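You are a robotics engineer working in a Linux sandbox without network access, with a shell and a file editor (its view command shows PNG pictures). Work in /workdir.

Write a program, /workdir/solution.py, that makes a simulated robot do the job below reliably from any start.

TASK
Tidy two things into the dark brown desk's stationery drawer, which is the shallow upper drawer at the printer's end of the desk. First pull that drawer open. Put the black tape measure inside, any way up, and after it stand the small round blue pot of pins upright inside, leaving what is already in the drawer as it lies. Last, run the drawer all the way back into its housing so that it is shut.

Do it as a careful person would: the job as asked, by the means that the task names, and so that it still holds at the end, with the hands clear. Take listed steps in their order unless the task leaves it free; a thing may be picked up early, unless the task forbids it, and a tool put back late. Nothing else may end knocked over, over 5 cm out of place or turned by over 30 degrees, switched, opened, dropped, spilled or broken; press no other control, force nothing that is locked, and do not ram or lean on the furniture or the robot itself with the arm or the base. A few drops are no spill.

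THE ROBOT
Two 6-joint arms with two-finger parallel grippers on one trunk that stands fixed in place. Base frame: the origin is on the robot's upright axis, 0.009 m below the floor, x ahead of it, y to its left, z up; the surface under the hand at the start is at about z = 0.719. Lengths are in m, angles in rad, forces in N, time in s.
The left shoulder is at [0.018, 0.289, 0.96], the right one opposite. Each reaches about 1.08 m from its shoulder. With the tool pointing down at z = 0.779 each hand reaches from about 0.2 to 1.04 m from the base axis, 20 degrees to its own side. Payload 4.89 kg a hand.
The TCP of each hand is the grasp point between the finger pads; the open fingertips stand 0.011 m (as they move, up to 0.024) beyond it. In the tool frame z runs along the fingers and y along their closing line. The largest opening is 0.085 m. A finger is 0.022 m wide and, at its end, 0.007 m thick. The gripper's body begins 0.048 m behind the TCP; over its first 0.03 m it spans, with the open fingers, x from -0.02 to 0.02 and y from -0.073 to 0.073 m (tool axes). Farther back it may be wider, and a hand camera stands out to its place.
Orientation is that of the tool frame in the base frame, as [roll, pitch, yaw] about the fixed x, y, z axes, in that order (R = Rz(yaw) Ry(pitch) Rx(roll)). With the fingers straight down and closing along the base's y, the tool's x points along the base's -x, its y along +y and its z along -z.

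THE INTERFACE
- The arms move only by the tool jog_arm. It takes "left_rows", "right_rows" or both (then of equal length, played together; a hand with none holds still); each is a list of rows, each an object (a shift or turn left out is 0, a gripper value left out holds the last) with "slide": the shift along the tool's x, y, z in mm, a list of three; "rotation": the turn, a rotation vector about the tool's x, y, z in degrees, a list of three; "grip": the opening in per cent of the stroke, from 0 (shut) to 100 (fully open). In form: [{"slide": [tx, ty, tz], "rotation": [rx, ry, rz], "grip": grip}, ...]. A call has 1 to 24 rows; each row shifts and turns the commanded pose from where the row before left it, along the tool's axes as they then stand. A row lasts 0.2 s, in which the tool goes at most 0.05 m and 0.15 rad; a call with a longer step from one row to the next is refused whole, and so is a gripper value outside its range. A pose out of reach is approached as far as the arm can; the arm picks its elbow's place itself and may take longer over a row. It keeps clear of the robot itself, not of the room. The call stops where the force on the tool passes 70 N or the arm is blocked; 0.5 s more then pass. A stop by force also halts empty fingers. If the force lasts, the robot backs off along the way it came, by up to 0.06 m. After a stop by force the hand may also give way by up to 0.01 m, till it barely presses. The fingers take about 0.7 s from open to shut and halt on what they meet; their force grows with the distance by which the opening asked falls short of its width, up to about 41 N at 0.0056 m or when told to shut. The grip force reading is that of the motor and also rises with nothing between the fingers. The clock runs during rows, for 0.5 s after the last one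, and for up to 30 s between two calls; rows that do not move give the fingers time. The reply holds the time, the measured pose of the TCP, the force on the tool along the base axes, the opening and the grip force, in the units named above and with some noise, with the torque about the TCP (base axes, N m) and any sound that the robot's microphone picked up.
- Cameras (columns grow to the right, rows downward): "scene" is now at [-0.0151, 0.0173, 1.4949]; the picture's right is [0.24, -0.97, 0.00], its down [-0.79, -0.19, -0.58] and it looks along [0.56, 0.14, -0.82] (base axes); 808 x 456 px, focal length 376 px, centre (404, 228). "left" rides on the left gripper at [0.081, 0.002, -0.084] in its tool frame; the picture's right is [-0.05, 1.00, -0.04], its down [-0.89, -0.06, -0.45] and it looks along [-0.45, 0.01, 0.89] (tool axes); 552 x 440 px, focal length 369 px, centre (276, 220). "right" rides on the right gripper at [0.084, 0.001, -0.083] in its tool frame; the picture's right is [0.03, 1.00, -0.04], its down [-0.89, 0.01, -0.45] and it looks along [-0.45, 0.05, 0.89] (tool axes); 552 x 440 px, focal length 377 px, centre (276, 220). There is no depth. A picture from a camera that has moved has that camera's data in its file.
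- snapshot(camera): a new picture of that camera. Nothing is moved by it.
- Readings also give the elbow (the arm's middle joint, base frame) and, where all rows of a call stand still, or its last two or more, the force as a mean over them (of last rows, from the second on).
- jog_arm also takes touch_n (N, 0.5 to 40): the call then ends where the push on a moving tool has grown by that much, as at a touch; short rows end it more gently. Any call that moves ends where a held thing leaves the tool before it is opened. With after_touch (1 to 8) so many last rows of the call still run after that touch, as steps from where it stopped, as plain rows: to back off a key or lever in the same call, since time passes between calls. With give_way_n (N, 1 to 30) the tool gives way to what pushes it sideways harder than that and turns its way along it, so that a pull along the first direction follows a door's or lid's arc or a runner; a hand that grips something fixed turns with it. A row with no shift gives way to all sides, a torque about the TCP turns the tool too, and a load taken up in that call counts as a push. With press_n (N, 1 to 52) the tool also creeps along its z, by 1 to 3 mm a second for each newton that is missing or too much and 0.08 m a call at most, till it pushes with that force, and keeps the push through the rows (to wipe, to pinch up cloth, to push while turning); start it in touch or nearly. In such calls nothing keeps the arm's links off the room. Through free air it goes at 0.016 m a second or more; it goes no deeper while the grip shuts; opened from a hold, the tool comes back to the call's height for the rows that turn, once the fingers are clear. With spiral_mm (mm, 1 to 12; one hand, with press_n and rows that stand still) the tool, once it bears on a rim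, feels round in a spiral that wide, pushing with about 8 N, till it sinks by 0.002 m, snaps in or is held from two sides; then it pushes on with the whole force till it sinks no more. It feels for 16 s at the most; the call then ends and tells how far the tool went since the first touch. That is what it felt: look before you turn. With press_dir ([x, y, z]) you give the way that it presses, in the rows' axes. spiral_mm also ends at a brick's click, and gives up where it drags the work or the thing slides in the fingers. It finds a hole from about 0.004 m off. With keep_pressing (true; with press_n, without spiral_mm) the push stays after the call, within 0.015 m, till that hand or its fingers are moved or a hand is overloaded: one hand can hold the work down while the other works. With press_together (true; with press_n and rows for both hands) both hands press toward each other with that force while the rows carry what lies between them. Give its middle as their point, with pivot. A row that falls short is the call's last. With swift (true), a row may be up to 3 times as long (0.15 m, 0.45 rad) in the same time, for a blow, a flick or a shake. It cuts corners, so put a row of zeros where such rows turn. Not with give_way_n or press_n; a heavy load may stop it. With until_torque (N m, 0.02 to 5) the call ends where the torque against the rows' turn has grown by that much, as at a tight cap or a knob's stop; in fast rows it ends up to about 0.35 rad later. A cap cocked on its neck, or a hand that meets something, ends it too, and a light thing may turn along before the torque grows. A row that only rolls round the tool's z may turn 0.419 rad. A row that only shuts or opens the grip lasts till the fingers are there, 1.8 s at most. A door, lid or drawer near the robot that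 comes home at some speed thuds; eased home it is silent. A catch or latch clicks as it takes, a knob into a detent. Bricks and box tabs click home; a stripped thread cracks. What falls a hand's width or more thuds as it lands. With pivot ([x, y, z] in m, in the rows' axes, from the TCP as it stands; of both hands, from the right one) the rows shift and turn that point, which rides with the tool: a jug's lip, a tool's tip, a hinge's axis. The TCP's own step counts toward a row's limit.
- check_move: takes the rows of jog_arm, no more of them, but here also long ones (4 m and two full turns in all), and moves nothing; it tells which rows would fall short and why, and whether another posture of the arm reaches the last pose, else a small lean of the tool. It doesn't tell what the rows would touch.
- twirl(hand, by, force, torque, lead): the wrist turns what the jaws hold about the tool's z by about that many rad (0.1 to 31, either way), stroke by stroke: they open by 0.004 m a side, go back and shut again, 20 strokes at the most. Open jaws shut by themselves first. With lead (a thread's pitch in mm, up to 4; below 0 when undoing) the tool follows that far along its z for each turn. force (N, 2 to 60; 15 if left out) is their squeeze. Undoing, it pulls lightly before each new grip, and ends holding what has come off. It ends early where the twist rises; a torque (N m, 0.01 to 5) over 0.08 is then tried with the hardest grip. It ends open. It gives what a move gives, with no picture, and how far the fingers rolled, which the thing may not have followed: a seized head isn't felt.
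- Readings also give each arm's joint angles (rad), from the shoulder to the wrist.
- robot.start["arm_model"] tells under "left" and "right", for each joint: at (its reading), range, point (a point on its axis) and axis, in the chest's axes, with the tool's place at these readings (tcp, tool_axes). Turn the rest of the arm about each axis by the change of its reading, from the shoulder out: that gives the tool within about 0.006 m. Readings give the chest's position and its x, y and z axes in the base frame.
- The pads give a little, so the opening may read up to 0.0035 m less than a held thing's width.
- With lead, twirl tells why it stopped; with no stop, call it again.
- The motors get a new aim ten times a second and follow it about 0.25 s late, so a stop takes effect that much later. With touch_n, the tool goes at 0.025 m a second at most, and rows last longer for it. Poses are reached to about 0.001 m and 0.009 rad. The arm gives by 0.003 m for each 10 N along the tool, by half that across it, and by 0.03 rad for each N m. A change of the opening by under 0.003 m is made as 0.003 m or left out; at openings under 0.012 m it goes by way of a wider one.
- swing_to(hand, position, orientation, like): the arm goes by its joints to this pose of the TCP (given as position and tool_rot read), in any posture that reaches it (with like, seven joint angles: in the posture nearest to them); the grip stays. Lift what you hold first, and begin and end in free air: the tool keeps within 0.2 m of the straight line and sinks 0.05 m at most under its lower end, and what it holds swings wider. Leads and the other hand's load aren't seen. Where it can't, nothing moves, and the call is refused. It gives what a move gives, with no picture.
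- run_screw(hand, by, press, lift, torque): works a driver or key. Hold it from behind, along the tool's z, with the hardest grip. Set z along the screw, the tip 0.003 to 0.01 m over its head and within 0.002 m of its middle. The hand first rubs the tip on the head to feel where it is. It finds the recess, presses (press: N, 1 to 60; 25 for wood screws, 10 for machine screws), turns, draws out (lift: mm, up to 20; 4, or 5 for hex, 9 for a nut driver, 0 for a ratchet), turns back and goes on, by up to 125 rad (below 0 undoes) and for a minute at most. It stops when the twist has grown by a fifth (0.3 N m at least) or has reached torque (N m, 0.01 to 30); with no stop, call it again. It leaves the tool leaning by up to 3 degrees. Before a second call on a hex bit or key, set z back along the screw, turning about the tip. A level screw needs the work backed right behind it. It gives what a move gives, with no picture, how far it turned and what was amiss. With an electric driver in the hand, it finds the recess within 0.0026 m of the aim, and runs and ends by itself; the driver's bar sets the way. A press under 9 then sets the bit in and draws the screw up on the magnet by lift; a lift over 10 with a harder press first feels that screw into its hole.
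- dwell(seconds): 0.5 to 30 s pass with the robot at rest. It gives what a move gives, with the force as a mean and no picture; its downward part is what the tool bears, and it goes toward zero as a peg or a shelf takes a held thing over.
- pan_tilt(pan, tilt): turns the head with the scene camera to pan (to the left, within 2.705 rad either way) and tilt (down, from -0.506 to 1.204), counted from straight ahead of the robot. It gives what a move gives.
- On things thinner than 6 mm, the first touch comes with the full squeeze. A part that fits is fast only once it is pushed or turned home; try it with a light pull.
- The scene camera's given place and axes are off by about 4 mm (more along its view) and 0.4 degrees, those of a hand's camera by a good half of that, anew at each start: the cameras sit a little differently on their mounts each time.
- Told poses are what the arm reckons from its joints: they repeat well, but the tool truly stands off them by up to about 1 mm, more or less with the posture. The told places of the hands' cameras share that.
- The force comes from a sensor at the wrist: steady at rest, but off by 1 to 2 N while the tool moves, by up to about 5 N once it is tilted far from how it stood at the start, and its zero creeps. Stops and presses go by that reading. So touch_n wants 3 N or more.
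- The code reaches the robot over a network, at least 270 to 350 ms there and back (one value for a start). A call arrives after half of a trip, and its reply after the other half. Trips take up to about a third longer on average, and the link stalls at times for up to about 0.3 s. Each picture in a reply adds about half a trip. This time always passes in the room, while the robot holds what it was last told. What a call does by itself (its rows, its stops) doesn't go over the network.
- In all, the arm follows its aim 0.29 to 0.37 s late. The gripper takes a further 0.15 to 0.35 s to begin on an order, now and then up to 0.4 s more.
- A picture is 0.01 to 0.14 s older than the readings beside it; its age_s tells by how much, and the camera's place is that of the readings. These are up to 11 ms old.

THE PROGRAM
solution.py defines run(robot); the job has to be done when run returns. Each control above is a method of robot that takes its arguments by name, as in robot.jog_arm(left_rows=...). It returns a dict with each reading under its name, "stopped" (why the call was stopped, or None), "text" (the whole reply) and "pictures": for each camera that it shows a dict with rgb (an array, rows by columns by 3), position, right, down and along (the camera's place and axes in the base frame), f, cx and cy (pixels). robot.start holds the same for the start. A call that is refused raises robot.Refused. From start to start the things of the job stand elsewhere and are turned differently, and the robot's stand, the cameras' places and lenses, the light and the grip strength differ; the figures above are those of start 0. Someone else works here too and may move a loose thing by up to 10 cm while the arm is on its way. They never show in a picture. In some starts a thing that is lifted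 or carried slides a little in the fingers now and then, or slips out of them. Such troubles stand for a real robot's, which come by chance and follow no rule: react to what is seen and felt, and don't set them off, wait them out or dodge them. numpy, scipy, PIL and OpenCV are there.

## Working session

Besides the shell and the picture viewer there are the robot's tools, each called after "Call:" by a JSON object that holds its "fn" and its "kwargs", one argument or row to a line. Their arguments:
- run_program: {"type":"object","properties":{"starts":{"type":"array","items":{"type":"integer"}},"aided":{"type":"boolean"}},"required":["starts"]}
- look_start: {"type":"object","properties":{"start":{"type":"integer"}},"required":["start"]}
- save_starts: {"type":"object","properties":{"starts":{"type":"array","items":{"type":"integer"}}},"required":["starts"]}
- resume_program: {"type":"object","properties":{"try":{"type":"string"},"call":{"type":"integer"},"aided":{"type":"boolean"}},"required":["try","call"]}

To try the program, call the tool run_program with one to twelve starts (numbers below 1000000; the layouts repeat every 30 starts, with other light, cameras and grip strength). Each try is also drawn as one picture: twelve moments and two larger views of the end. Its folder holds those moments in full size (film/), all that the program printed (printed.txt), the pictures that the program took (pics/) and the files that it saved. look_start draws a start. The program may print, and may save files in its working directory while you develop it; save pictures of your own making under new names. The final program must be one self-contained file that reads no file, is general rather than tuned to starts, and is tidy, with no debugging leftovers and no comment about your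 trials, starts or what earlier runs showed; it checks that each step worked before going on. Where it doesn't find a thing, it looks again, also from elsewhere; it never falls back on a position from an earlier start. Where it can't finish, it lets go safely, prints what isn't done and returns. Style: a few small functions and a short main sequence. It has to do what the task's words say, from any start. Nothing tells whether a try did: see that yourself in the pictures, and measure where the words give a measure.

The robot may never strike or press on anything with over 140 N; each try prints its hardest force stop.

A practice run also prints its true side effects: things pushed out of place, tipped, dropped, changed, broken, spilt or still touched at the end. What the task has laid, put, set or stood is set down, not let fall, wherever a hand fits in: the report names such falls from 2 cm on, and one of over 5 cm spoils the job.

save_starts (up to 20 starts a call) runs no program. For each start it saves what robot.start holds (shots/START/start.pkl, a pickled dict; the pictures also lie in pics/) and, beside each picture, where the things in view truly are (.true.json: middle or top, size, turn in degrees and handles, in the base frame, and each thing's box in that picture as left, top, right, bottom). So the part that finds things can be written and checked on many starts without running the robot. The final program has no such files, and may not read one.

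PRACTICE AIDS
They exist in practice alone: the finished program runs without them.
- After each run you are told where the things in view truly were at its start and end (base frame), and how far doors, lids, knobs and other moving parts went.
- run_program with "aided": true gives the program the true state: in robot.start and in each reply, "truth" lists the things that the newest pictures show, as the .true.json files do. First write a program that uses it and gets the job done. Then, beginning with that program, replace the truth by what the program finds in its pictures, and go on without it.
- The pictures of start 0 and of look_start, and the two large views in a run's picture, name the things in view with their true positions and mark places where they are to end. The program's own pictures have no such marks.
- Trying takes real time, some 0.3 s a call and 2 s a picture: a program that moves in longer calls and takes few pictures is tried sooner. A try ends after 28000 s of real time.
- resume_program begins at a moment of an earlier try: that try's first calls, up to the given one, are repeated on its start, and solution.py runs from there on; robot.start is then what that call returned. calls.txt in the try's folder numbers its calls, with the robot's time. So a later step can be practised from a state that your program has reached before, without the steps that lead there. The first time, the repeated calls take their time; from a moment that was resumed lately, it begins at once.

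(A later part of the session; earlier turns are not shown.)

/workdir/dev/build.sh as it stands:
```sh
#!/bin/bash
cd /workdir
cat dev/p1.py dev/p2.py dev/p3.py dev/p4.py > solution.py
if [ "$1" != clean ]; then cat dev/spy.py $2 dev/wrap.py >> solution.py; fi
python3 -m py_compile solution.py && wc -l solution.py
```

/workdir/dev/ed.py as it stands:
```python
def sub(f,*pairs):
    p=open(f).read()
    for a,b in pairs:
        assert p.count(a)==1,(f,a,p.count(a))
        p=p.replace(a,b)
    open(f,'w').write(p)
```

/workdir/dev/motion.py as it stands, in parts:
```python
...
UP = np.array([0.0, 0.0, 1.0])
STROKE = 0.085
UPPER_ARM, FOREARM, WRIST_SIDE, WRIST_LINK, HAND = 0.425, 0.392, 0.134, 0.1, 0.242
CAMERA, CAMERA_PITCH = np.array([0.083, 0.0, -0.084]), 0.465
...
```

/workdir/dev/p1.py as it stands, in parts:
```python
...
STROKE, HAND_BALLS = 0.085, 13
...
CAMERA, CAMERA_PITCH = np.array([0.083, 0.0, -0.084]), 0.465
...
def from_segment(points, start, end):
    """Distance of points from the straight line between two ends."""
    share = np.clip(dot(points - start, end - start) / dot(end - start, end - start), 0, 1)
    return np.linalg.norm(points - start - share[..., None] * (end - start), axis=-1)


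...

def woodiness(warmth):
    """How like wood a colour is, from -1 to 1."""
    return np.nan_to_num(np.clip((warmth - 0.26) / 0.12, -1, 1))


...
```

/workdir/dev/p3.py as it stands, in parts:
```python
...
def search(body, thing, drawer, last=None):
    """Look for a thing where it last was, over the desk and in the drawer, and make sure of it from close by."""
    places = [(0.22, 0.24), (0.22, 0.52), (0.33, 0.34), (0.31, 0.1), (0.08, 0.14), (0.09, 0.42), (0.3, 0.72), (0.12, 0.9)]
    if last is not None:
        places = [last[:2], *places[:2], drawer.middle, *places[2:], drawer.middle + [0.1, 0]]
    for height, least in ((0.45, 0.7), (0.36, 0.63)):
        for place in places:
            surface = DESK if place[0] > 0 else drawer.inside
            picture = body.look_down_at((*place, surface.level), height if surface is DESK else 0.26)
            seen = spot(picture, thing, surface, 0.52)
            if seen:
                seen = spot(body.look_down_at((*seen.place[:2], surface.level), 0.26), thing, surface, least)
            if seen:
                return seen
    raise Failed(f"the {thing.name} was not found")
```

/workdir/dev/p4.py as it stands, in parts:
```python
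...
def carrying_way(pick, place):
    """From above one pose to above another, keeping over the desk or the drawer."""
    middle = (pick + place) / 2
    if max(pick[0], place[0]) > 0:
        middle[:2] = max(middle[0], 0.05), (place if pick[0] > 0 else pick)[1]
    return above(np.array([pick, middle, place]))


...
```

Call:
{"fn": "run_program", "kwargs": {
  "starts": [93,88,2,17,15,16,26,27],
  "aided": true
}}

```text
start 93: the program ran to its end; ended at 245 s after 95 calls; force stops 0; side effects: none; picture: runs/036_start93/film.png
truly, at the start (base frame, m): desk right top drawer middle [0.9, 0.252, 0.561], slid to 0.0 (shut 0.0, open 0.38); tape measure middle [1.036, 0.695, 0.747], turned -144.0 degrees; pot of pins middle [1.025, 0.401, 0.736], turned -44.0 degrees
truly, at the end (base frame, m): desk right top drawer middle [0.9, 0.252, 0.561], slid to 0.0 (shut 0.0, open 0.38); tape measure middle [0.932, 0.25, 0.568], turned -142.0 degrees; pot of pins middle [0.887, 0.131, 0.557], turned -59.0 degrees; eraser middle [0.779, 0.256, 0.541], turned -55.0 degrees; sticky notes middle [0.776, 0.165, 0.54], turned -96.0 degrees; desk right writing slide middle [0.93, 0.248, 0.665], slid to 0.0 (shut 0.0, open 0.3); calculator middle [0.827, 0.362, 0.545], turned -100.0 degrees; usb stick middle [0.848, 0.237, 0.539], turned -79.0 degrees
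truly, parts that move: desk right top drawer slides from 0 (shut) to 380 (open) mm: 0 at the start, 0 to 328.9 on the way, 0 at the end; desk right writing slide slides from 0 (shut) to 300 (open) mm: 0 at the start, 0 to 0 on the way, 0 at the end; desk right file drawer slides from 0 (shut) to 400 (open) mm: 0 at the start, 0 to 0 on the way, 0 at the end; stapler arm turns from 0 (shut) to 9 (open) degrees: -0 at the start, -0 to -0 on the way, -0 at the end; desk lamp head turns from -20 (shut) to 30 (open) degrees: 0.3 at the start, 0.3 to 0.3 on the way, 0.3 at the end
Done: both things are in the drawer, and it is shut. take:1l carry:1 take:1l carry:1 22 pics

start 88: the program ran to its end; ended at 256 s after 94 calls; force stops 0; side effects: none; picture: runs/036_start88/film.png
truly, at the start (base frame, m): desk right top drawer middle [0.743, -0.319, 0.564], slid to 0.0 (shut 0.0, open 0.38); tape measure middle [1.067, -0.329, 0.751], turned 72.0 degrees; pot of pins middle [0.752, -0.173, 0.74], turned 32.0 degrees; copy holder middle [0.672, -0.627, 1.021], turned -176.0 degrees; stapler arm middle [0.725, -0.595, 0.758], turned to -0.0 degrees (shut 0.0, open 9.0); desk right writing slide middle [0.745, -0.349, 0.668], slid to 0.0 (shut 0.0, open 0.3); stapler middle [0.726, -0.596, 0.733], turned 146.0 degrees
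truly, at the end (base frame, m): desk right top drawer middle [0.743, -0.319, 0.564], slid to 0.0 (shut 0.0, open 0.38); desk right writing slide middle [0.745, -0.349, 0.668], slid to 0.0 (shut 0.0, open 0.3)
truly, parts that move: desk right top drawer slides from 0 (shut) to 380 (open) mm: 0 at the start, 0 to 367.8 on the way, 0 at the end; stapler arm turns from 0 (shut) to 9 (open) degrees: -0 at the start, -0 to -0 on the way, -0 at the end; desk right writing slide slides from 0 (shut) to 300 (open) mm: 0 at the start, 0 to 0 on the way, 0 at the end; desk right file drawer slides from 0 (shut) to 400 (open) mm: -0 at the start, -0 to -0 on the way, -0 at the end; desk lamp head turns from -20 (shut) to 30 (open) degrees: 0.3 at the start, 0.3 to 0.3 on the way, 0.3 at the end
Done: both things are in the drawer, and it is shut. take:1r carry:1 take:1r carry:1 21 pics

start 2: the program ran to its end; ended at 246 s after 101 calls; force stops 0; side effects: none; picture: runs/036_start2/film.png
truly, at the start (base frame, m): desk right top drawer middle [0.84, -0.398, 0.56], slid to 0.0 (shut 0.0, open 0.38); tape measure middle [1.006, -0.464, 0.747], turned -85.0 degrees; pot of pins middle [0.884, -0.317, 0.736], turned -99.0 degrees
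truly, at the end (base frame, m): desk right top drawer middle [0.84, -0.398, 0.56], slid to -0.0 (shut 0.0, open 0.38); tape measure middle [0.967, -0.394, 0.568], turned -6.0 degrees; pot of pins middle [0.777, -0.454, 0.557], turned -100.0 degrees; sticky notes middle [0.696, -0.383, 0.539], turned -101.0 degrees; wire spool middle [0.996, -0.266, 0.738], turned -51.0 degrees; desk right writing slide middle [0.859, -0.421, 0.664], slid to 0.0 (shut 0.0, open 0.3); calculator middle [0.872, -0.273, 0.544], turned -142.0 degrees
truly, parts that move: desk right top drawer slides from 0 (shut) to 380 (open) mm: 0 at the start, 0 to 364.9 on the way, -0 at the end; desk right writing slide slides from 0 (shut) to 300 (open) mm: 0 at the start, 0 to 0 on the way, 0 at the end; desk right file drawer slides from 0 (shut) to 400 (open) mm: 0 at the start, 0 to 0 on the way, 0 at the end; stapler arm turns from 0 (shut) to 9 (open) degrees: -0 at the start, -0 to -0 on the way, -0 at the end
Done: both things are in the drawer, and it is shut. take:1r carry:0 take:1r carry:1 take:1r carry:1 25 pics

start 17: the program ran to its end; ended at 265 s after 101 calls; force stops 0; side effects: none; picture: runs/036_start17/film.png
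truly, at the start (base frame, m): desk right top drawer middle [0.742, -0.286, 0.563], slid to 0.0 (shut 0.0, open 0.38); tape measure middle [0.9, -0.38, 0.75], turned 96.0 degrees; pot of pins middle [1.037, -0.35, 0.739], turned -175.0 degrees; copy holder middle [0.682, -0.597, 1.02], turned -174.0 degrees; desk right writing slide middle [0.745, -0.316, 0.667], slid to 0.0 (shut 0.0, open 0.3)
truly, at the end (base frame, m): desk right top drawer middle [0.742, -0.286, 0.563], slid to 0.0 (shut 0.0, open 0.38); desk right writing slide middle [0.745, -0.316, 0.667], slid to 0.0 (shut 0.0, open 0.3)
truly, parts that move: desk right top drawer slides from 0 (shut) to 380 (open) mm: 0 at the start, 0 to 369.9 on the way, 0 at the end; desk right writing slide slides from 0 (shut) to 300 (open) mm: 0 at the start, 0 to 0 on the way, 0 at the end; desk right file drawer slides from 0 (shut) to 400 (open) mm: 0 at the start, 0 to 0 on the way, 0 at the end; desk lamp head turns from -20 (shut) to 30 (open) degrees: 0.3 at the start, 0.3 to 0.3 on the way, 0.3 at the end
Done: both things are in the drawer, and it is shut. take:1r carry:1 take:1r carry:1 23 pics

start 15: the program ran to its end; ended at 236 s after 97 calls; force stops 0; side effects: none; picture: runs/036_start15/film.png
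truly, at the start (base frame, m): desk right top drawer middle [0.79, -0.267, 0.565], slid to 0.0 (shut 0.0, open 0.38); tape measure middle [1.02, -0.037, 0.751], turned 91.0 degrees; pot of pins middle [0.718, -0.337, 0.74], turned -104.0 degrees; copy holder middle [0.944, -0.544, 1.022], turned -134.0 degrees; desk right writing slide middle [0.812, -0.288, 0.669], slid to 0.0 (shut 0.0, open 0.3)
truly, at the end (base frame, m): desk right top drawer middle [0.79, -0.267, 0.565], slid to 0.0 (shut 0.0, open 0.38); tape measure middle [0.894, -0.279, 0.572], turned 55.0 degrees; pot of pins middle [0.723, -0.322, 0.561], turned -104.0 degrees; desk right writing slide middle [0.812, -0.288, 0.669], slid to 0.0 (shut 0.0, open 0.3); calculator middle [0.804, -0.139, 0.549], turned -130.0 degrees; usb stick middle [0.745, -0.245, 0.543], turned -172.0 degrees; wire spool middle [0.968, 0.06, 0.743], turned -44.0 degrees
truly, parts that move: desk right top drawer slides from 0 (shut) to 380 (open) mm: 0 at the start, 0 to 366.6 on the way, 0 at the end; desk right writing slide slides from 0 (shut) to 300 (open) mm: 0 at the start, 0 to 0 on the way, 0 at the end; desk right file drawer slides from 0 (shut) to 400 (open) mm: 0 at the start, 0 to 0 on the way, 0 at the end; stapler arm turns from 0 (shut) to 9 (open) degrees: -0 at the start, -0 to -0 on the way, -0 at the end; printer power switch turns from 0 (shut) to 18 (open) degrees: -0 at the start, -0 to -0 on the way, -0 at the end
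Done: both things are in the drawer, and it is shut. take:1r carry:1 take:0r take:1r carry:1 24 pics

start 16: the program ran to its end; ended at 206 s after 83 calls; force stops 0; side effects: none; picture: runs/036_start16/film.png
truly, at the start (base frame, m): desk right top drawer middle [0.835, -0.281, 0.55], slid to 0.0 (shut 0.0, open 0.38); tape measure middle [0.959, 0.027, 0.736], turned 97.0 degrees; pot of pins middle [0.666, -0.212, 0.725], turned 132.0 degrees
truly, at the end (base frame, m): desk right top drawer middle [0.835, -0.281, 0.55], slid to -0.0 (shut 0.0, open 0.38); tape measure middle [0.748, -0.346, 0.557], turned -167.0 degrees; pot of pins middle [0.891, -0.296, 0.546], turned 128.0 degrees; desk right writing slide middle [0.855, -0.302, 0.654], slid to 0.0 (shut 0.0, open 0.3); calculator middle [0.864, -0.154, 0.534], turned -139.0 degrees
truly, parts that move: desk right top drawer slides from 0 (shut) to 380 (open) mm: 0 at the start, 0 to 367.1 on the way, -0 at the end; desk right writing slide slides from 0 (shut) to 300 (open) mm: 0 at the start, 0 to 0 on the way, 0 at the end; desk right file drawer slides from 0 (shut) to 400 (open) mm: 0 at the start, 0 to 0 on the way, 0 at the end; stapler arm turns from 0 (shut) to 9 (open) degrees: -0 at the start, -0 to -0 on the way, -0 at the end
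Done: both things are in the drawer, and it is shut. take:1r carry:1 take:1r carry:1 21 pics

start 26: the program ran to its end; ended at 257 s after 100 calls; force stops 0; side effects: none; picture: runs/036_start26/film.png
truly, at the start (base frame, m): desk right top drawer middle [0.86, -0.361, 0.561], slid to 0.0 (shut 0.0, open 0.38); tape measure middle [0.973, -0.017, 0.747], turned 91.0 degrees; pot of pins middle [0.939, -0.353, 0.736], turned -64.0 degrees; desk right writing slide middle [0.879, -0.384, 0.665], slid to 0.0 (shut 0.0, open 0.3); office chair seat middle [0.818, 0.501, 0.748], turned to -0.0 degrees (shut 0.0, open 360.0)
truly, at the end (base frame, m): desk right top drawer middle [0.86, -0.361, 0.561], slid to 0.0 (shut 0.0, open 0.38); tape measure middle [0.934, -0.4, 0.568], turned -19.0 degrees; pot of pins middle [0.806, -0.409, 0.557], turned -65.0 degrees; sticky notes middle [0.706, -0.351, 0.54], turned -151.0 degrees; desk right writing slide middle [0.879, -0.384, 0.665], slid to 0.0 (shut 0.0, open 0.3); calculator middle [0.888, -0.244, 0.545], turned -142.0 degrees; wire spool middle [1.062, -0.187, 0.739], turned -50.0 degrees
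truly, parts that move: desk right top drawer slides from 0 (shut) to 380 (open) mm: 0 at the start, 0 to 366.5 on the way, 0 at the end; desk right writing slide slides from 0 (shut) to 300 (open) mm: 0 at the start, 0 to 0 on the way, 0 at the end; office chair seat turns from 0 (shut) to 360 (open) degrees: -0 at the start, -0 to -0 on the way, -0 at the end; desk right file drawer slides from 0 (shut) to 400 (open) mm: 0 at the start, 0 to 0 on the way, 0 at the end; stapler arm turns from 0 (shut) to 9 (open) degrees: -0 at the start, -0 to -0 on the way, -0 at the end
Done: both things are in the drawer, and it is shut. take:1r carry:1 take:1r carry:0 take:1r carry:1 24 pics

start 27: the program ran to its end; ended at 232 s after 99 calls; force stops 0; side effects: none; picture: runs/036_start27/film.png
truly, at the start (base frame, m): desk right top drawer middle [0.838, -0.265, 0.553], slid to 0.0 (shut 0.0, open 0.38); tape measure middle [0.936, 0.054, 0.74], turned -88.0 degrees; pot of pins middle [0.96, -0.183, 0.729], turned -162.0 degrees
truly, at the end (base frame, m): desk right top drawer middle [0.838, -0.265, 0.553], slid to 0.0 (shut 0.0, open 0.38); tape measure middle [0.862, -0.289, 0.561], turned -115.0 degrees; pot of pins middle [0.755, -0.322, 0.55], turned -55.0 degrees; desk right writing slide middle [0.861, -0.284, 0.657], slid to 0.0 (shut 0.0, open 0.3); calculator middle [0.849, -0.141, 0.537], turned -127.0 degrees
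truly, parts that move: desk right top drawer slides from 0 (shut) to 380 (open) mm: 0 at the start, 0 to 368.6 on the way, 0 at the end; desk right writing slide slides from 0 (shut) to 300 (open) mm: 0 at the start, 0 to 0 on the way, 0 at the end; desk right file drawer slides from 0 (shut) to 400 (open) mm: 0 at the start, 0 to 0 on the way, 0 at the end; stapler arm turns from 0 (shut) to 9 (open) degrees: -0 at the start, -0 to -0 on the way, -0 at the end
Done: both things are in the drawer, and it is shut. take:1r carry:1 take:1r carry:0 take:1r carry:1 25 pics
```

```bash
cd /workdir && python3 dev/rep.py 036 | cut -c1-330 | grep -v shut_drawer; grep "grip<take_bar" runs/036*/log.txt | cut -c1-140;  grep -c . /tmp/plans.txt; grep "NOPLAN\|STAGE" /tmp/plans.txt; for r in runs/036*; do grep "spot pot of pins drawer" $r/log.txt | tail -1 | cut -c60-; done
```

```text
036_start2 corr[ 0.02 -0.    0.  ] ex[0.81] bar[(-2, 0.81), (-2, 0.81)] w0.0696 g23 F12/12 tb4
     T- T- T.82 T.93 T.79 [T r l0.4 w0.055] <F> T.82 T.82 T.84 [T r l0.1 w0.035] <T> Td.82 Td.81 P.86 P.95 P.94 [T r l0.0 w0.040] <T> Pd.85 Pd.85
    !  94.8 r move<bring<carry 14 p[0.6487, -0.291, 0.8271] F[-0.3, -0.4, 0.8] w0.0 g18.0 stopped in row 6 (right hand): the held thing left the tool; the commanded pose is now the measured one 
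036_start15 corr[ 0.06 -0.03  0.08] ex[0.89, 0.79] bar[(-1, 0.82), (-1, 0.79)] w0.0696 g40 F12/13 tb4
     T.52 T.87 T.82 [T r l0.6 w0.074] <T> Td.91 Td.91 P.81 P.92 P.83 [F r l0.0 w0.040] P.85 P.9 P.92 [T r l0.0 w0.040] <T> Pd.85 Pd.84
036_start16 corr[ 0.02 -0.    0.02] ex[0.93] bar[(0, 0.75), (1, 0.77)] w0.0688 g44 F13/15 tb4
     T- T.84 T.9 T.91 [T r l-0.7 w0.055] <T> Td.87 Td.86 P.85 P.93 P.91 [T r l0.0 w0.040] <T> Pd.88 Pd.87
036_start17 corr[ 0.02 -0.03  0.06] ex[0.81] bar[(1, 0.82), (1, 0.8)] w0.0691 g37 F12/12 tb4
     T- T- T.84 T.9 T.77 [T r l-0.5 w0.035] <T> Td.84 Td.89 P- P.9 P.95 P.91 [T r l-0.5 w0.040] <T> Pd.91 Pd.9
036_start26 corr[ 0.    0.01 -0.03] ex[0.78] bar[(0, 0.81), (0, 0.78)] w0.0694 g23 F10/12 tb4
     T- T.66 T.86 T.7 [T r l0.6 w0.055] <T> Td.85 Td.8 P.85 P.89 P.87 [T r l0.0 w0.040] <F> P.9 P.92 P.89 [T r l0.0 w0.040] <T> Pd.8 Pd.78
    !  161.5 r move<bring<carry 13 p[0.7028, -0.2859, 0.8286] F[0.2, 0.8, -1.2] w0.0 g11.7 stopped in row 13 (right hand): the held thing left the tool; the commanded pose is now the measured one 
036_start27 corr[ 0.05 -0.01  0.09] ex[0.84, 0.78] bar[(-1, 0.77), (0, 0.76)] w0.0695 g40 F9/9 tb4
     T- T.87 T.93 T.89 [T r l-0.7 w0.045] <T> Td.88 Td.88 P.88 P.92 P.9 [T r l-0.2 w0.040] <F> P.91 P.93 P.9 [T r l-0.1 w0.040] <T> Pd.87 Pd.87
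    !  138.9 r move<bring<carry 16 p[0.9585, -0.1861, 0.8228] F[0.9, -0.8, -0.6] w0.0 g28.3 stopped in row 1 (right hand): the held thing left the tool; the commanded pose is now the measured one 
036_start88 corr[ 0.02 -0.01  0.08] ex[0.9] bar[(-1, 0.81), (-2, 0.8)] w0.0691 g37 F11/11 tb4
     T- T.95 T.9 T.85 [T r l-0.5 w0.074] <T> Td.9 Td.87 P.82 P.93 P.86 [T r l0.0 w0.040] <T> Pd.89 Pd.89
036_start93 corr[ 0.06 -0.02  0.1 ] ex[0.86, 0.77] bar[(0, 0.81), (0, 0.82)] w0.0692 g21 F16/17 tb4
     T- T.88 T.92 T.91 [T l l-0.6 w0.035] <T> Td.84 Td.83 P.88 P.78 P.92 [T l l0.3 w0.040] <T> Pd.88 Pd.87
runs/036_start15/log.txt:  35.9 r grip<take_bar<run_drawer 1 p[0.6209, -0.1065, 0.6108] F[1.9, 1.4, -2.3] w0.0696 g39.7   
runs/036_start15/log.txt:  209.0 r grip<take_bar<run_drawer 1 p[0.3589, 0.1423, 0.6091] F[-0.9, -0.9, -0.1] w0.0696 g39.5   
runs/036_start16/log.txt:  33.2 r grip<take_bar<run_drawer 1 p[0.6789, -0.1075, 0.5961] F[1.5, 3.0, -1.4] w0.0695 g44.0   
runs/036_start16/log.txt:  179.8 r grip<take_bar<run_drawer 1 p[0.4352, 0.1601, 0.5941] F[1.2, 1.0, 2.4] w0.0695 g43.7   
runs/036_start17/log.txt:  39.1 l grip<take_bar<run_drawer 1 p[0.7159, -0.0541, 0.6084] F[-4.7, -3.7, -0.3] w0.0695 g36.3   
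runs/036_start17/log.txt:  238.1 l grip<take_bar<run_drawer 1 p[0.6742, 0.3089, 0.6078] F[-1.4, -0.7, -0.2] w0.0695 g36.5   
runs/036_start2/log.txt:  32.0 r grip<take_bar<run_drawer 1 p[0.6902, -0.2143, 0.6019] F[-3.6, -4.1, 1.1] w0.0696 g22.8   
runs/036_start2/log.txt:  220.2 r grip<take_bar<run_drawer 1 p[0.4617, 0.0659, 0.602] F[0.2, 1.0, 1.1] w0.0696 g23.2   
runs/036_start26/log.txt:  33.7 r grip<take_bar<run_drawer 1 p[0.7099, -0.182, 0.6055] F[2.7, 6.5, 2.7] w0.0694 g22.6   
runs/036_start26/log.txt:  228.8 r grip<take_bar<run_drawer 1 p[0.4778, 0.0971, 0.6054] F[-1.2, -0.9, -0.6] w0.0694 g22.4   
runs/036_start27/log.txt:  35.6 r grip<take_bar<run_drawer 1 p[0.6597, -0.1153, 0.5985] F[-2.3, -2.5, 0.5] w0.0695 g40.1   
runs/036_start27/log.txt:  205.4 r grip<take_bar<run_drawer 1 p[0.3806, 0.1186, 0.5985] F[-0.5, -1.2, 0.2] w0.0695 g39.5   
runs/036_start88/log.txt:  40.5 l grip<take_bar<run_drawer 1 p[0.725, -0.0864, 0.6087] F[4.2, 0.6, 0.9] w0.0697 g36.6   
runs/036_start88/log.txt:  228.7 l grip<take_bar<run_drawer 1 p[0.6965, 0.277, 0.6087] F[5.3, -1.0, 3.3] w0.0697 g36.4   
runs/036_start93/log.txt:  45.6 r grip<take_bar<run_drawer 1 p[0.6656, 0.2776, 0.6073] F[-7.1, 1.6, 4.1] w0.0695 g20.5   
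runs/036_start93/log.txt:  218.2 r grip<take_bar<run_drawer 1 p[0.3405, 0.3135, 0.6041] F[-0.4, 0.6, 0.8] w0.0695 g20.7   
45
  5.318])) true [-0.156  0.147 -0.158] yaw -104.0 tilt 0 err [-0.26  -2.377]
  5.286])) true [-0.096  0.266 -0.157] yaw 128.0 tilt 0 err [-0.147 -0.882]
 5.251])) true [-0.143  0.219 -0.157] yaw 4.0 tilt 0 err [0.835 1.013]
  5.335])) true [-0.138  0.143 -0.154] yaw -100.0 tilt 0 err [-3.647  1.867]
  5.336])) true [-0.14   0.162 -0.157] yaw -65.0 tilt 0 err [0.367 0.449]
  5.393])) true [-0.175  0.13  -0.158] yaw -55.0 tilt 0 err [2.266 0.145]
  5.339])) true [-0.082  0.31  -0.156] yaw -172.0 tilt 0 err [ 1.464 -1.744]
  5.309])) true [-0.105  0.115 -0.157] yaw -59.0 tilt 0 err [ 2.671 -0.87 ]
```

```bash
cd /workdir && cat > /tmp/e.py <<'E'
import sys,re; sys.path.insert(0,'dev')
from ed import sub
sub('dev/p4.py',
('''    """From above one pose to above another, keeping over the desk or the drawer."""
    middle = (pick + place) / 2
    if max(pick[0], place[0]) > 0:
        middle[:2] = max(middle[0], 0.05), (place if pick[0] > 0 else pick)[1]
''','''    """From above one pose to above another, keeping over the desk or the drawer and never over the floor."""
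    middle, (outer, inner) = (pick + place) / 2, sorted((pick, place), key=first)
    if outer[0] < 0 < inner[0]:
        middle[:2] = min(inner[0], 0.1), outer[1]
'''))
E
python3 /tmp/e.py; dev/build.sh clean; awk 'length>120{print FILENAME": "FNR": "length}' solution.py; python3 -m pyflakes solution.py 2>&1 | head; python3 - <<'E'
import ast,re
s=open('/workdir/solution.py').read(); t=ast.parse(s)
names=[n.name for n in ast.walk(t) if isinstance(n,(ast.FunctionDef,ast.ClassDef))]+[n.id for a in t.body if isinstance(a,ast.Assign) for n in ast.walk(a.targets[0]) if isinstance(n,ast.Name)]
print([n for n in names if len(re.findall(r'\b'+n+r'\b',s))<2])
E
grep -c . /tmp/plans.txt; grep "NOPLAN\|STAGE" /tmp/plans.txt; sed -n 1,60p solution.py; sed -n '/def balls/,/^# ----.*finding the desk/p' solution.py
```

```text
900 solution.py
solution.py: 42: 121
solution.py: 716: 122
python3.13: No module named pyflakes
[]
48
"""Tidy the tape measure and the pot of pins into the desk's stationery drawer.

Work is done in the desk's frame, which is found anew by the cameras: its origin is the front corner
of the desk top at the printer's end, x runs into the desk, y along its front and z up.
A pose is (x, y, z, yaw, lean): the fingers close level and lean from straight down toward yaw.
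"""
from collections import namedtuple

import cv2
import numpy as np
from scipy import ndimage, optimize
from scipy.spatial import cKDTree
from scipy.spatial.transform import Rotation

UP = np.array([0.0, 0.0, 1.0])
YAWS = np.arange(24) * np.pi / 12

# The robot's build. Boxes are given by their low and high corners.
STROKE, HAND_BALLS = 0.085, 13
UPPER_ARM, FOREARM, WRIST_SIDE, WRIST_LINK, HAND = 0.425, 0.392, 0.134, 0.1, 0.242
CAMERA, CAMERA_PITCH = np.array([0.083, 0.0, -0.084]), 0.465
TRUNK = [((-0.2, -0.58, 0.0), (0.152, 0.58, 0.8))]

# The furniture's build, in the desk's frame, with the drawer shut.
ROUGH_DESK_HEIGHT = 0.712
HANDLE, BAR_LENGTH = np.array([-0.009, 0.230, -0.110]), 0.07
DRAWER_FLOOR, DRAWER_TRAVEL, SAFE_HEIGHT = -0.179, 0.372, 0.115
DRAWER_FRONT, DRAWER_SIDES, HUTCH_FRONT = 0.048, (0.056, 0.402), 0.43
FURNITURE = [((0.0, 0.0, -0.7), (0.8, 1.62, 0.0)),  # desk
             ((0.44, 0.0, 0.13), (0.8, 1.62, 0.47)),  # hutch and what stands on it
             ((0.43, 0.0, 0.0), (0.8, 0.04, 0.15)),  # hutch's end board
             ((0.43, 0.455, 0.0), (0.8, 0.49, 0.15)),  # hutch's middle board
             ((0.44, 0.45, 0.13), (0.8, 1.62, 0.9)),  # lamp and shelves
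             ((-0.56, 0.43, -0.7), (0.0, 1.1, 0.0)),  # chair
             ((-0.56, 0.39, -0.05), (-0.03, 0.5, 0.03)),  # its armrest
             ((-0.8, 0.47, -0.7), (-0.45, 1.05, 0.55))]  # its back

# A level place: how high things lie on it, how much lighter than it a black one may look,
# the warmth that it casts on them, and what is known to lie there.
Surface = namedtuple("Surface", "level low high clutter_height black cast contents")
Thing = namedtuple("Thing", "name radius lies")
# A way a thing can lie: its parts as (colour, points), and its grips as (yaw, width, lean that turns it toward upright).
Lie = namedtuple("Lie", "odds parts grip_height grips")
Sighting = namedtuple("Sighting", "score lie place surface clutter")
Plan = namedtuple("Plan", "cost arm width pick place")

DESK = Surface(0.0, np.array([0.01, 0.01]), np.array([0.52, 1.1]), 0.055, 0.55, -0.05, ())
HANDY = DESK._replace(low=np.array([0.07, 0.12]), high=np.array([0.2, 0.36]))


class Failed(Exception):
    """A step could not be done."""


# ---------------------------------------------------------------- geometry

def first(values):
    return values[0]


    def balls(self, poses, opening):
        """Middles and radii of balls that cover the fingers, the hand, its camera and the links."""
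        half = opening / 2
        finger = [(half + 0.002, 0.006, 0.011), (half + 0.008, -0.018, 0.013),
                  (half + 0.018, -0.042, 0.017), (0.052, -0.078, 0.02)]
        balls = np.array([(0, s * y, z, r) for y, z, r in finger for s in (1, -1)]
                         + [(0, 0, z, 0.055) for z in (-0.105, -0.145, -0.19)]
                         + [(*CAMERA, 0.028), (0.065, 0, -0.115, 0.03), (0, 0, -0.27, 0.048)])
        hand = poses[:, None, :3] + np.einsum("nij,kj->nki", tool_axes(poses), balls[:, :3])
        bends = self.posture(poses)[0]
        counts, radii = (2, 6, 2, 7, 3, 2), np.array([0.075, 0.075, 0.075, 0.07, 0.064, 0.052]) + self.berth
        links = [bends[:, i] + share * (bends[:, i + 1] - bends[:, i])
                 for i, count in enumerate(counts) for share in np.arange(1, count + 1) / count]
        return np.concatenate([hand, np.stack(links, 1)], 1), np.r_[balls[:, 3], np.repeat(radii, counts)]

    def room(self, poses, boxes, clutter=(), opening=STROKE):
        """How much room the arm has at each pose; below zero where it collides or cannot reach."""
        middles, radii = self.balls(poses, opening)
        bends, spare, _, roll = self.posture(poses)
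        other_arm = cKDTree(self.other.balls(self.other.rest[None], STROKE)[0][0])
        nearest = np.min([gap(middles, boxes, clutter), gap(self.frame.to_base(middles), TRUNK),
                          other_arm.query(middles, distance_upper_bound=0.25)[0] - 0.07], 0)
        to_own_forearm = from_segment(middles[:, :HAND_BALLS], bends[:, 3:4], bends[:, 4:5]) - 0.085 - self.berth
        nearest[:, :HAND_BALLS] = np.minimum(nearest[:, :HAND_BALLS], to_own_forearm)
        return np.where(np.abs(roll) < 2.98, np.minimum((nearest - radii).min(1), spare - 0.002), -1.0)

    def room_on_way(self, stops):
        """The least room on the straight lines through a row of poses."""
        stops = self.unwound(np.array(stops))
        return self.room(np.vstack(np.linspace(stops[:-1], stops[1:], 25)), FURNITURE).min()

    def room_to_rise(self, poses, *obstacles):
        """The least room on the way straight up from each pose."""
        return np.min([self.room(poses + share * (above(poses) - poses), *obstacles) for share in eased(4)], 0)

    def jog(self, rows, **options):
        """Play rows; returns whether they ran to their end. After a hitch, the links get a wider berth."""
        for done in range(0, len(rows), 24):
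            reply = self.robot.jog_arm(**{f"{self.name}_rows": rows[done:done + 24]}, **options)
            self.state.update(reply)
            self.berth += 0.01 * self.blocked
            if reply["stopped"] or self.blocked:
                return False
        return True

    def move(self, goal, speed=0.2, **options):
        """Go straight to a pose, easing in and out; returns whether it got there."""
        start = self.pose
        change, askew = self.unwound(goal) - start, Rotation.from_matrix(tool_axes(start).T @ self.rotation)
        steps = np.linalg.norm(change[:3]) / (0.2 * speed), (np.linalg.norm(change[3:]) + askew.magnitude()) / 0.12
        shares = eased(int(1.5 * max(steps)) + 1)
        path = start + np.outer(shares, change)
        turns = tool_axes(path) @ Rotation.from_rotvec(np.outer(1 - shares, askew.as_rotvec())).as_matrix()
        return self.jog([{"slide": (1000 * shift[:3] @ before).tolist(),
                          "rotation": Rotation.from_matrix(before.T @ after).as_rotvec(degrees=True).tolist()}
                         for shift, before, after in zip(np.diff(path, axis=0), turns, turns[1:])], **options)

    def route(self, goal):
        """The stops of a clear way to a pose, if there is one: straight, or turning nearer the shoulder."""
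        start, goal = self.pose, self.unwound(goal)
        middle, ways = (start + goal) / 2, [[goal]]
        for share in (0.1, 0.2, 0.3, 0.45):
            place = middle[:3] + share * (self.shoulder + 0.2 * UP - middle[:3])
            unturned, half_turned, turned = (np.r_[place, pose[3:]] for pose in (start, middle, goal))
            ways += [[half_turned, goal], [unturned, turned, goal]]
        at_ends = self.room(np.array([start, goal]), FURNITURE).min() - 0.002
        return next((way for wanted in (0.015, 0.002) for way in [*ways, [self.rest, goal]]
                     if self.room_on_way([start, *way]) > min(wanted, at_ends)), None)

    def travel(self, goal):
        """Go to a pose over the furniture; returns whether it got there."""
        way = self.route(goal)
        return bool(way) and all(map(self.move, way))

    def grip(self, width, **options):
        """Drive the fingers to a width; returns the width at which they stand."""
        self.jog([{"grip": float(np.clip(100 * width / STROKE, 0, 100))}], **options)
        return self.reading("gripper_width")

    def look(self):
        return Picture(self.robot.snapshot(camera=self.name)["pictures"][self.name], [self])

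    def park(self):
        if not (self.parked or self.rise() and self.travel(self.rest)):
            raise Failed(f"the {self.name} arm is blocked")

    def rise(self):
        return self.pose[2] > SAFE_HEIGHT - 0.01 or self.move(above(self.pose))


class Body:
    """Both arms, of which one works at a time."""

    def __init__(self, robot):
        self.robot, self.frame, self.aside = robot, Frame(), np.array([0.02, 0, 0])
        self.arms = [Arm(robot, name, self.frame) for name in ("right", "left")]
        self.arms[1].other, self.arms[0].other = self.arms

    def use(self, arm):
        arm.other.park()
        return arm

    def look_round(self, pan):
        self.robot.pan_tilt(pan=pan, tilt=0.85)
        return Picture(self.robot.snapshot(camera="scene")["pictures"]["scene"], self.arms)

    def look_down_at(self, target, height):
        """Take a picture of a place from as nearly above as either hand has room for, never twice just alike."""
        self.aside = about_z(2.4) @ self.aside
        slant, yaw = grid(np.arange(-1.0, 1.01, 0.1), YAWS).T
        choices = []
        for arm in self.arms:
            arm.rise()
            poses = arm.unwound(view(target + self.aside, height - target[2], yaw, slant))
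            lack = np.clip([0.02 - arm.room(poses, FURNITURE), SAFE_HEIGHT - poses[:, 2]], 0, None).sum(0)
            costs = np.abs(slant) + 0.08 * np.abs(poses[:, 3] - arm.pose[3]) + 0.3 * arm.parked + 100 * lack
            choices += [(cost, arm, pose) for cost, pose in zip(costs, poses)]
        for _, arm, pose in sorted(choices, key=first)[:60]:
            if arm.route(pose):
                self.use(arm).travel(pose)
                return arm.look()
        raise Failed("neither hand has room to move")


# ---------------------------------------------------------------- finding the desk
```

```bash
cd /workdir && cat > /tmp/e.py <<'E'
import sys,re; sys.path.insert(0,'dev')
from ed import sub
sub('dev/p1.py',
('# A way a thing can lie: its parts as (colour, points), and its grips as (yaw, width, lean that turns it toward upright).',
 '# A way a thing can lie: its parts as (colour, points), and its grips as (yaw, width, lean that rights it).'),
('STROKE, HAND_BALLS = 0.085, 13\n','STROKE = 0.085\n'),
('''        to_own_forearm = from_segment(middles[:, :HAND_BALLS], bends[:, 3:4], bends[:, 4:5]) - 0.085 - self.berth
        nearest[:, :HAND_BALLS] = np.minimum(nearest[:, :HAND_BALLS], to_own_forearm)
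''','''        hand = np.s_[:, :len(hand_balls(opening))]
        own_forearm = from_segment(middles[hand], bends[:, 3:4], bends[:, 4:5]) - 0.085 - self.berth
        nearest[hand] = np.minimum(nearest[hand], own_forearm)
'''),
('''        """Middles and radii of balls that cover the fingers, the hand, its camera and the links."""
        half = opening / 2
        finger = [(half + 0.002, 0.006, 0.011), (half + 0.008, -0.018, 0.013),
                  (half + 0.018, -0.042, 0.017), (0.052, -0.078, 0.02)]
        balls = np.array([(0, s * y, z, r) for y, z, r in finger for s in (1, -1)]
                         + [(0, 0, z, 0.055) for z in (-0.105, -0.145, -0.19)]
                         + [(*CAMERA, 0.028), (0.065, 0, -0.115, 0.03), (0, 0, -0.27, 0.048)])
''','''        """Middles and radii of balls that cover the hand, the wrist's end and the links."""
        balls = np.array([*hand_balls(opening), (0, 0, -0.27, 0.048)])
'''),
('''def woodiness(''','''def hand_balls(opening):
    """Balls (x, y, z, radius) in the tool's frame that cover the fingers, the gripper's body and its camera."""
    half = opening / 2
    finger = [(half + 0.002, 0.006, 0.011), (half + 0.008, -0.018, 0.013),
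              (half + 0.018, -0.042, 0.017), (0.052, -0.078, 0.02)]
    return ([(0, side * y, z, radius) for y, z, radius in finger for side in (1, -1)]
            + [(0, 0, z, 0.055) for z in (-0.105, -0.145, -0.19)] + [(*CAMERA, 0.028), (0.065, 0, -0.115, 0.03)])


def woodiness('''))
sub('dev/p3.py',
('(0.31, 0.1), (0.08, 0.14), (0.09','(0.31, 0.1),\n              (0.08, 0.14), (0.09'))
E
python3 /tmp/e.py; dev/build.sh clean; awk 'length>120{print FILENAME": "FNR": "length}' solution.py; grep -n "open(\|truth\|print" solution.py
```

```text
906 solution.py
4:of the desk top at the printer's end, x runs into the desk, y along its front and z up.
903:        print("Done: both things are in the drawer, and it is shut.")
905:        print(f"Stopped, as {trouble}. Not done: {', '.join(to_do)}.")
```

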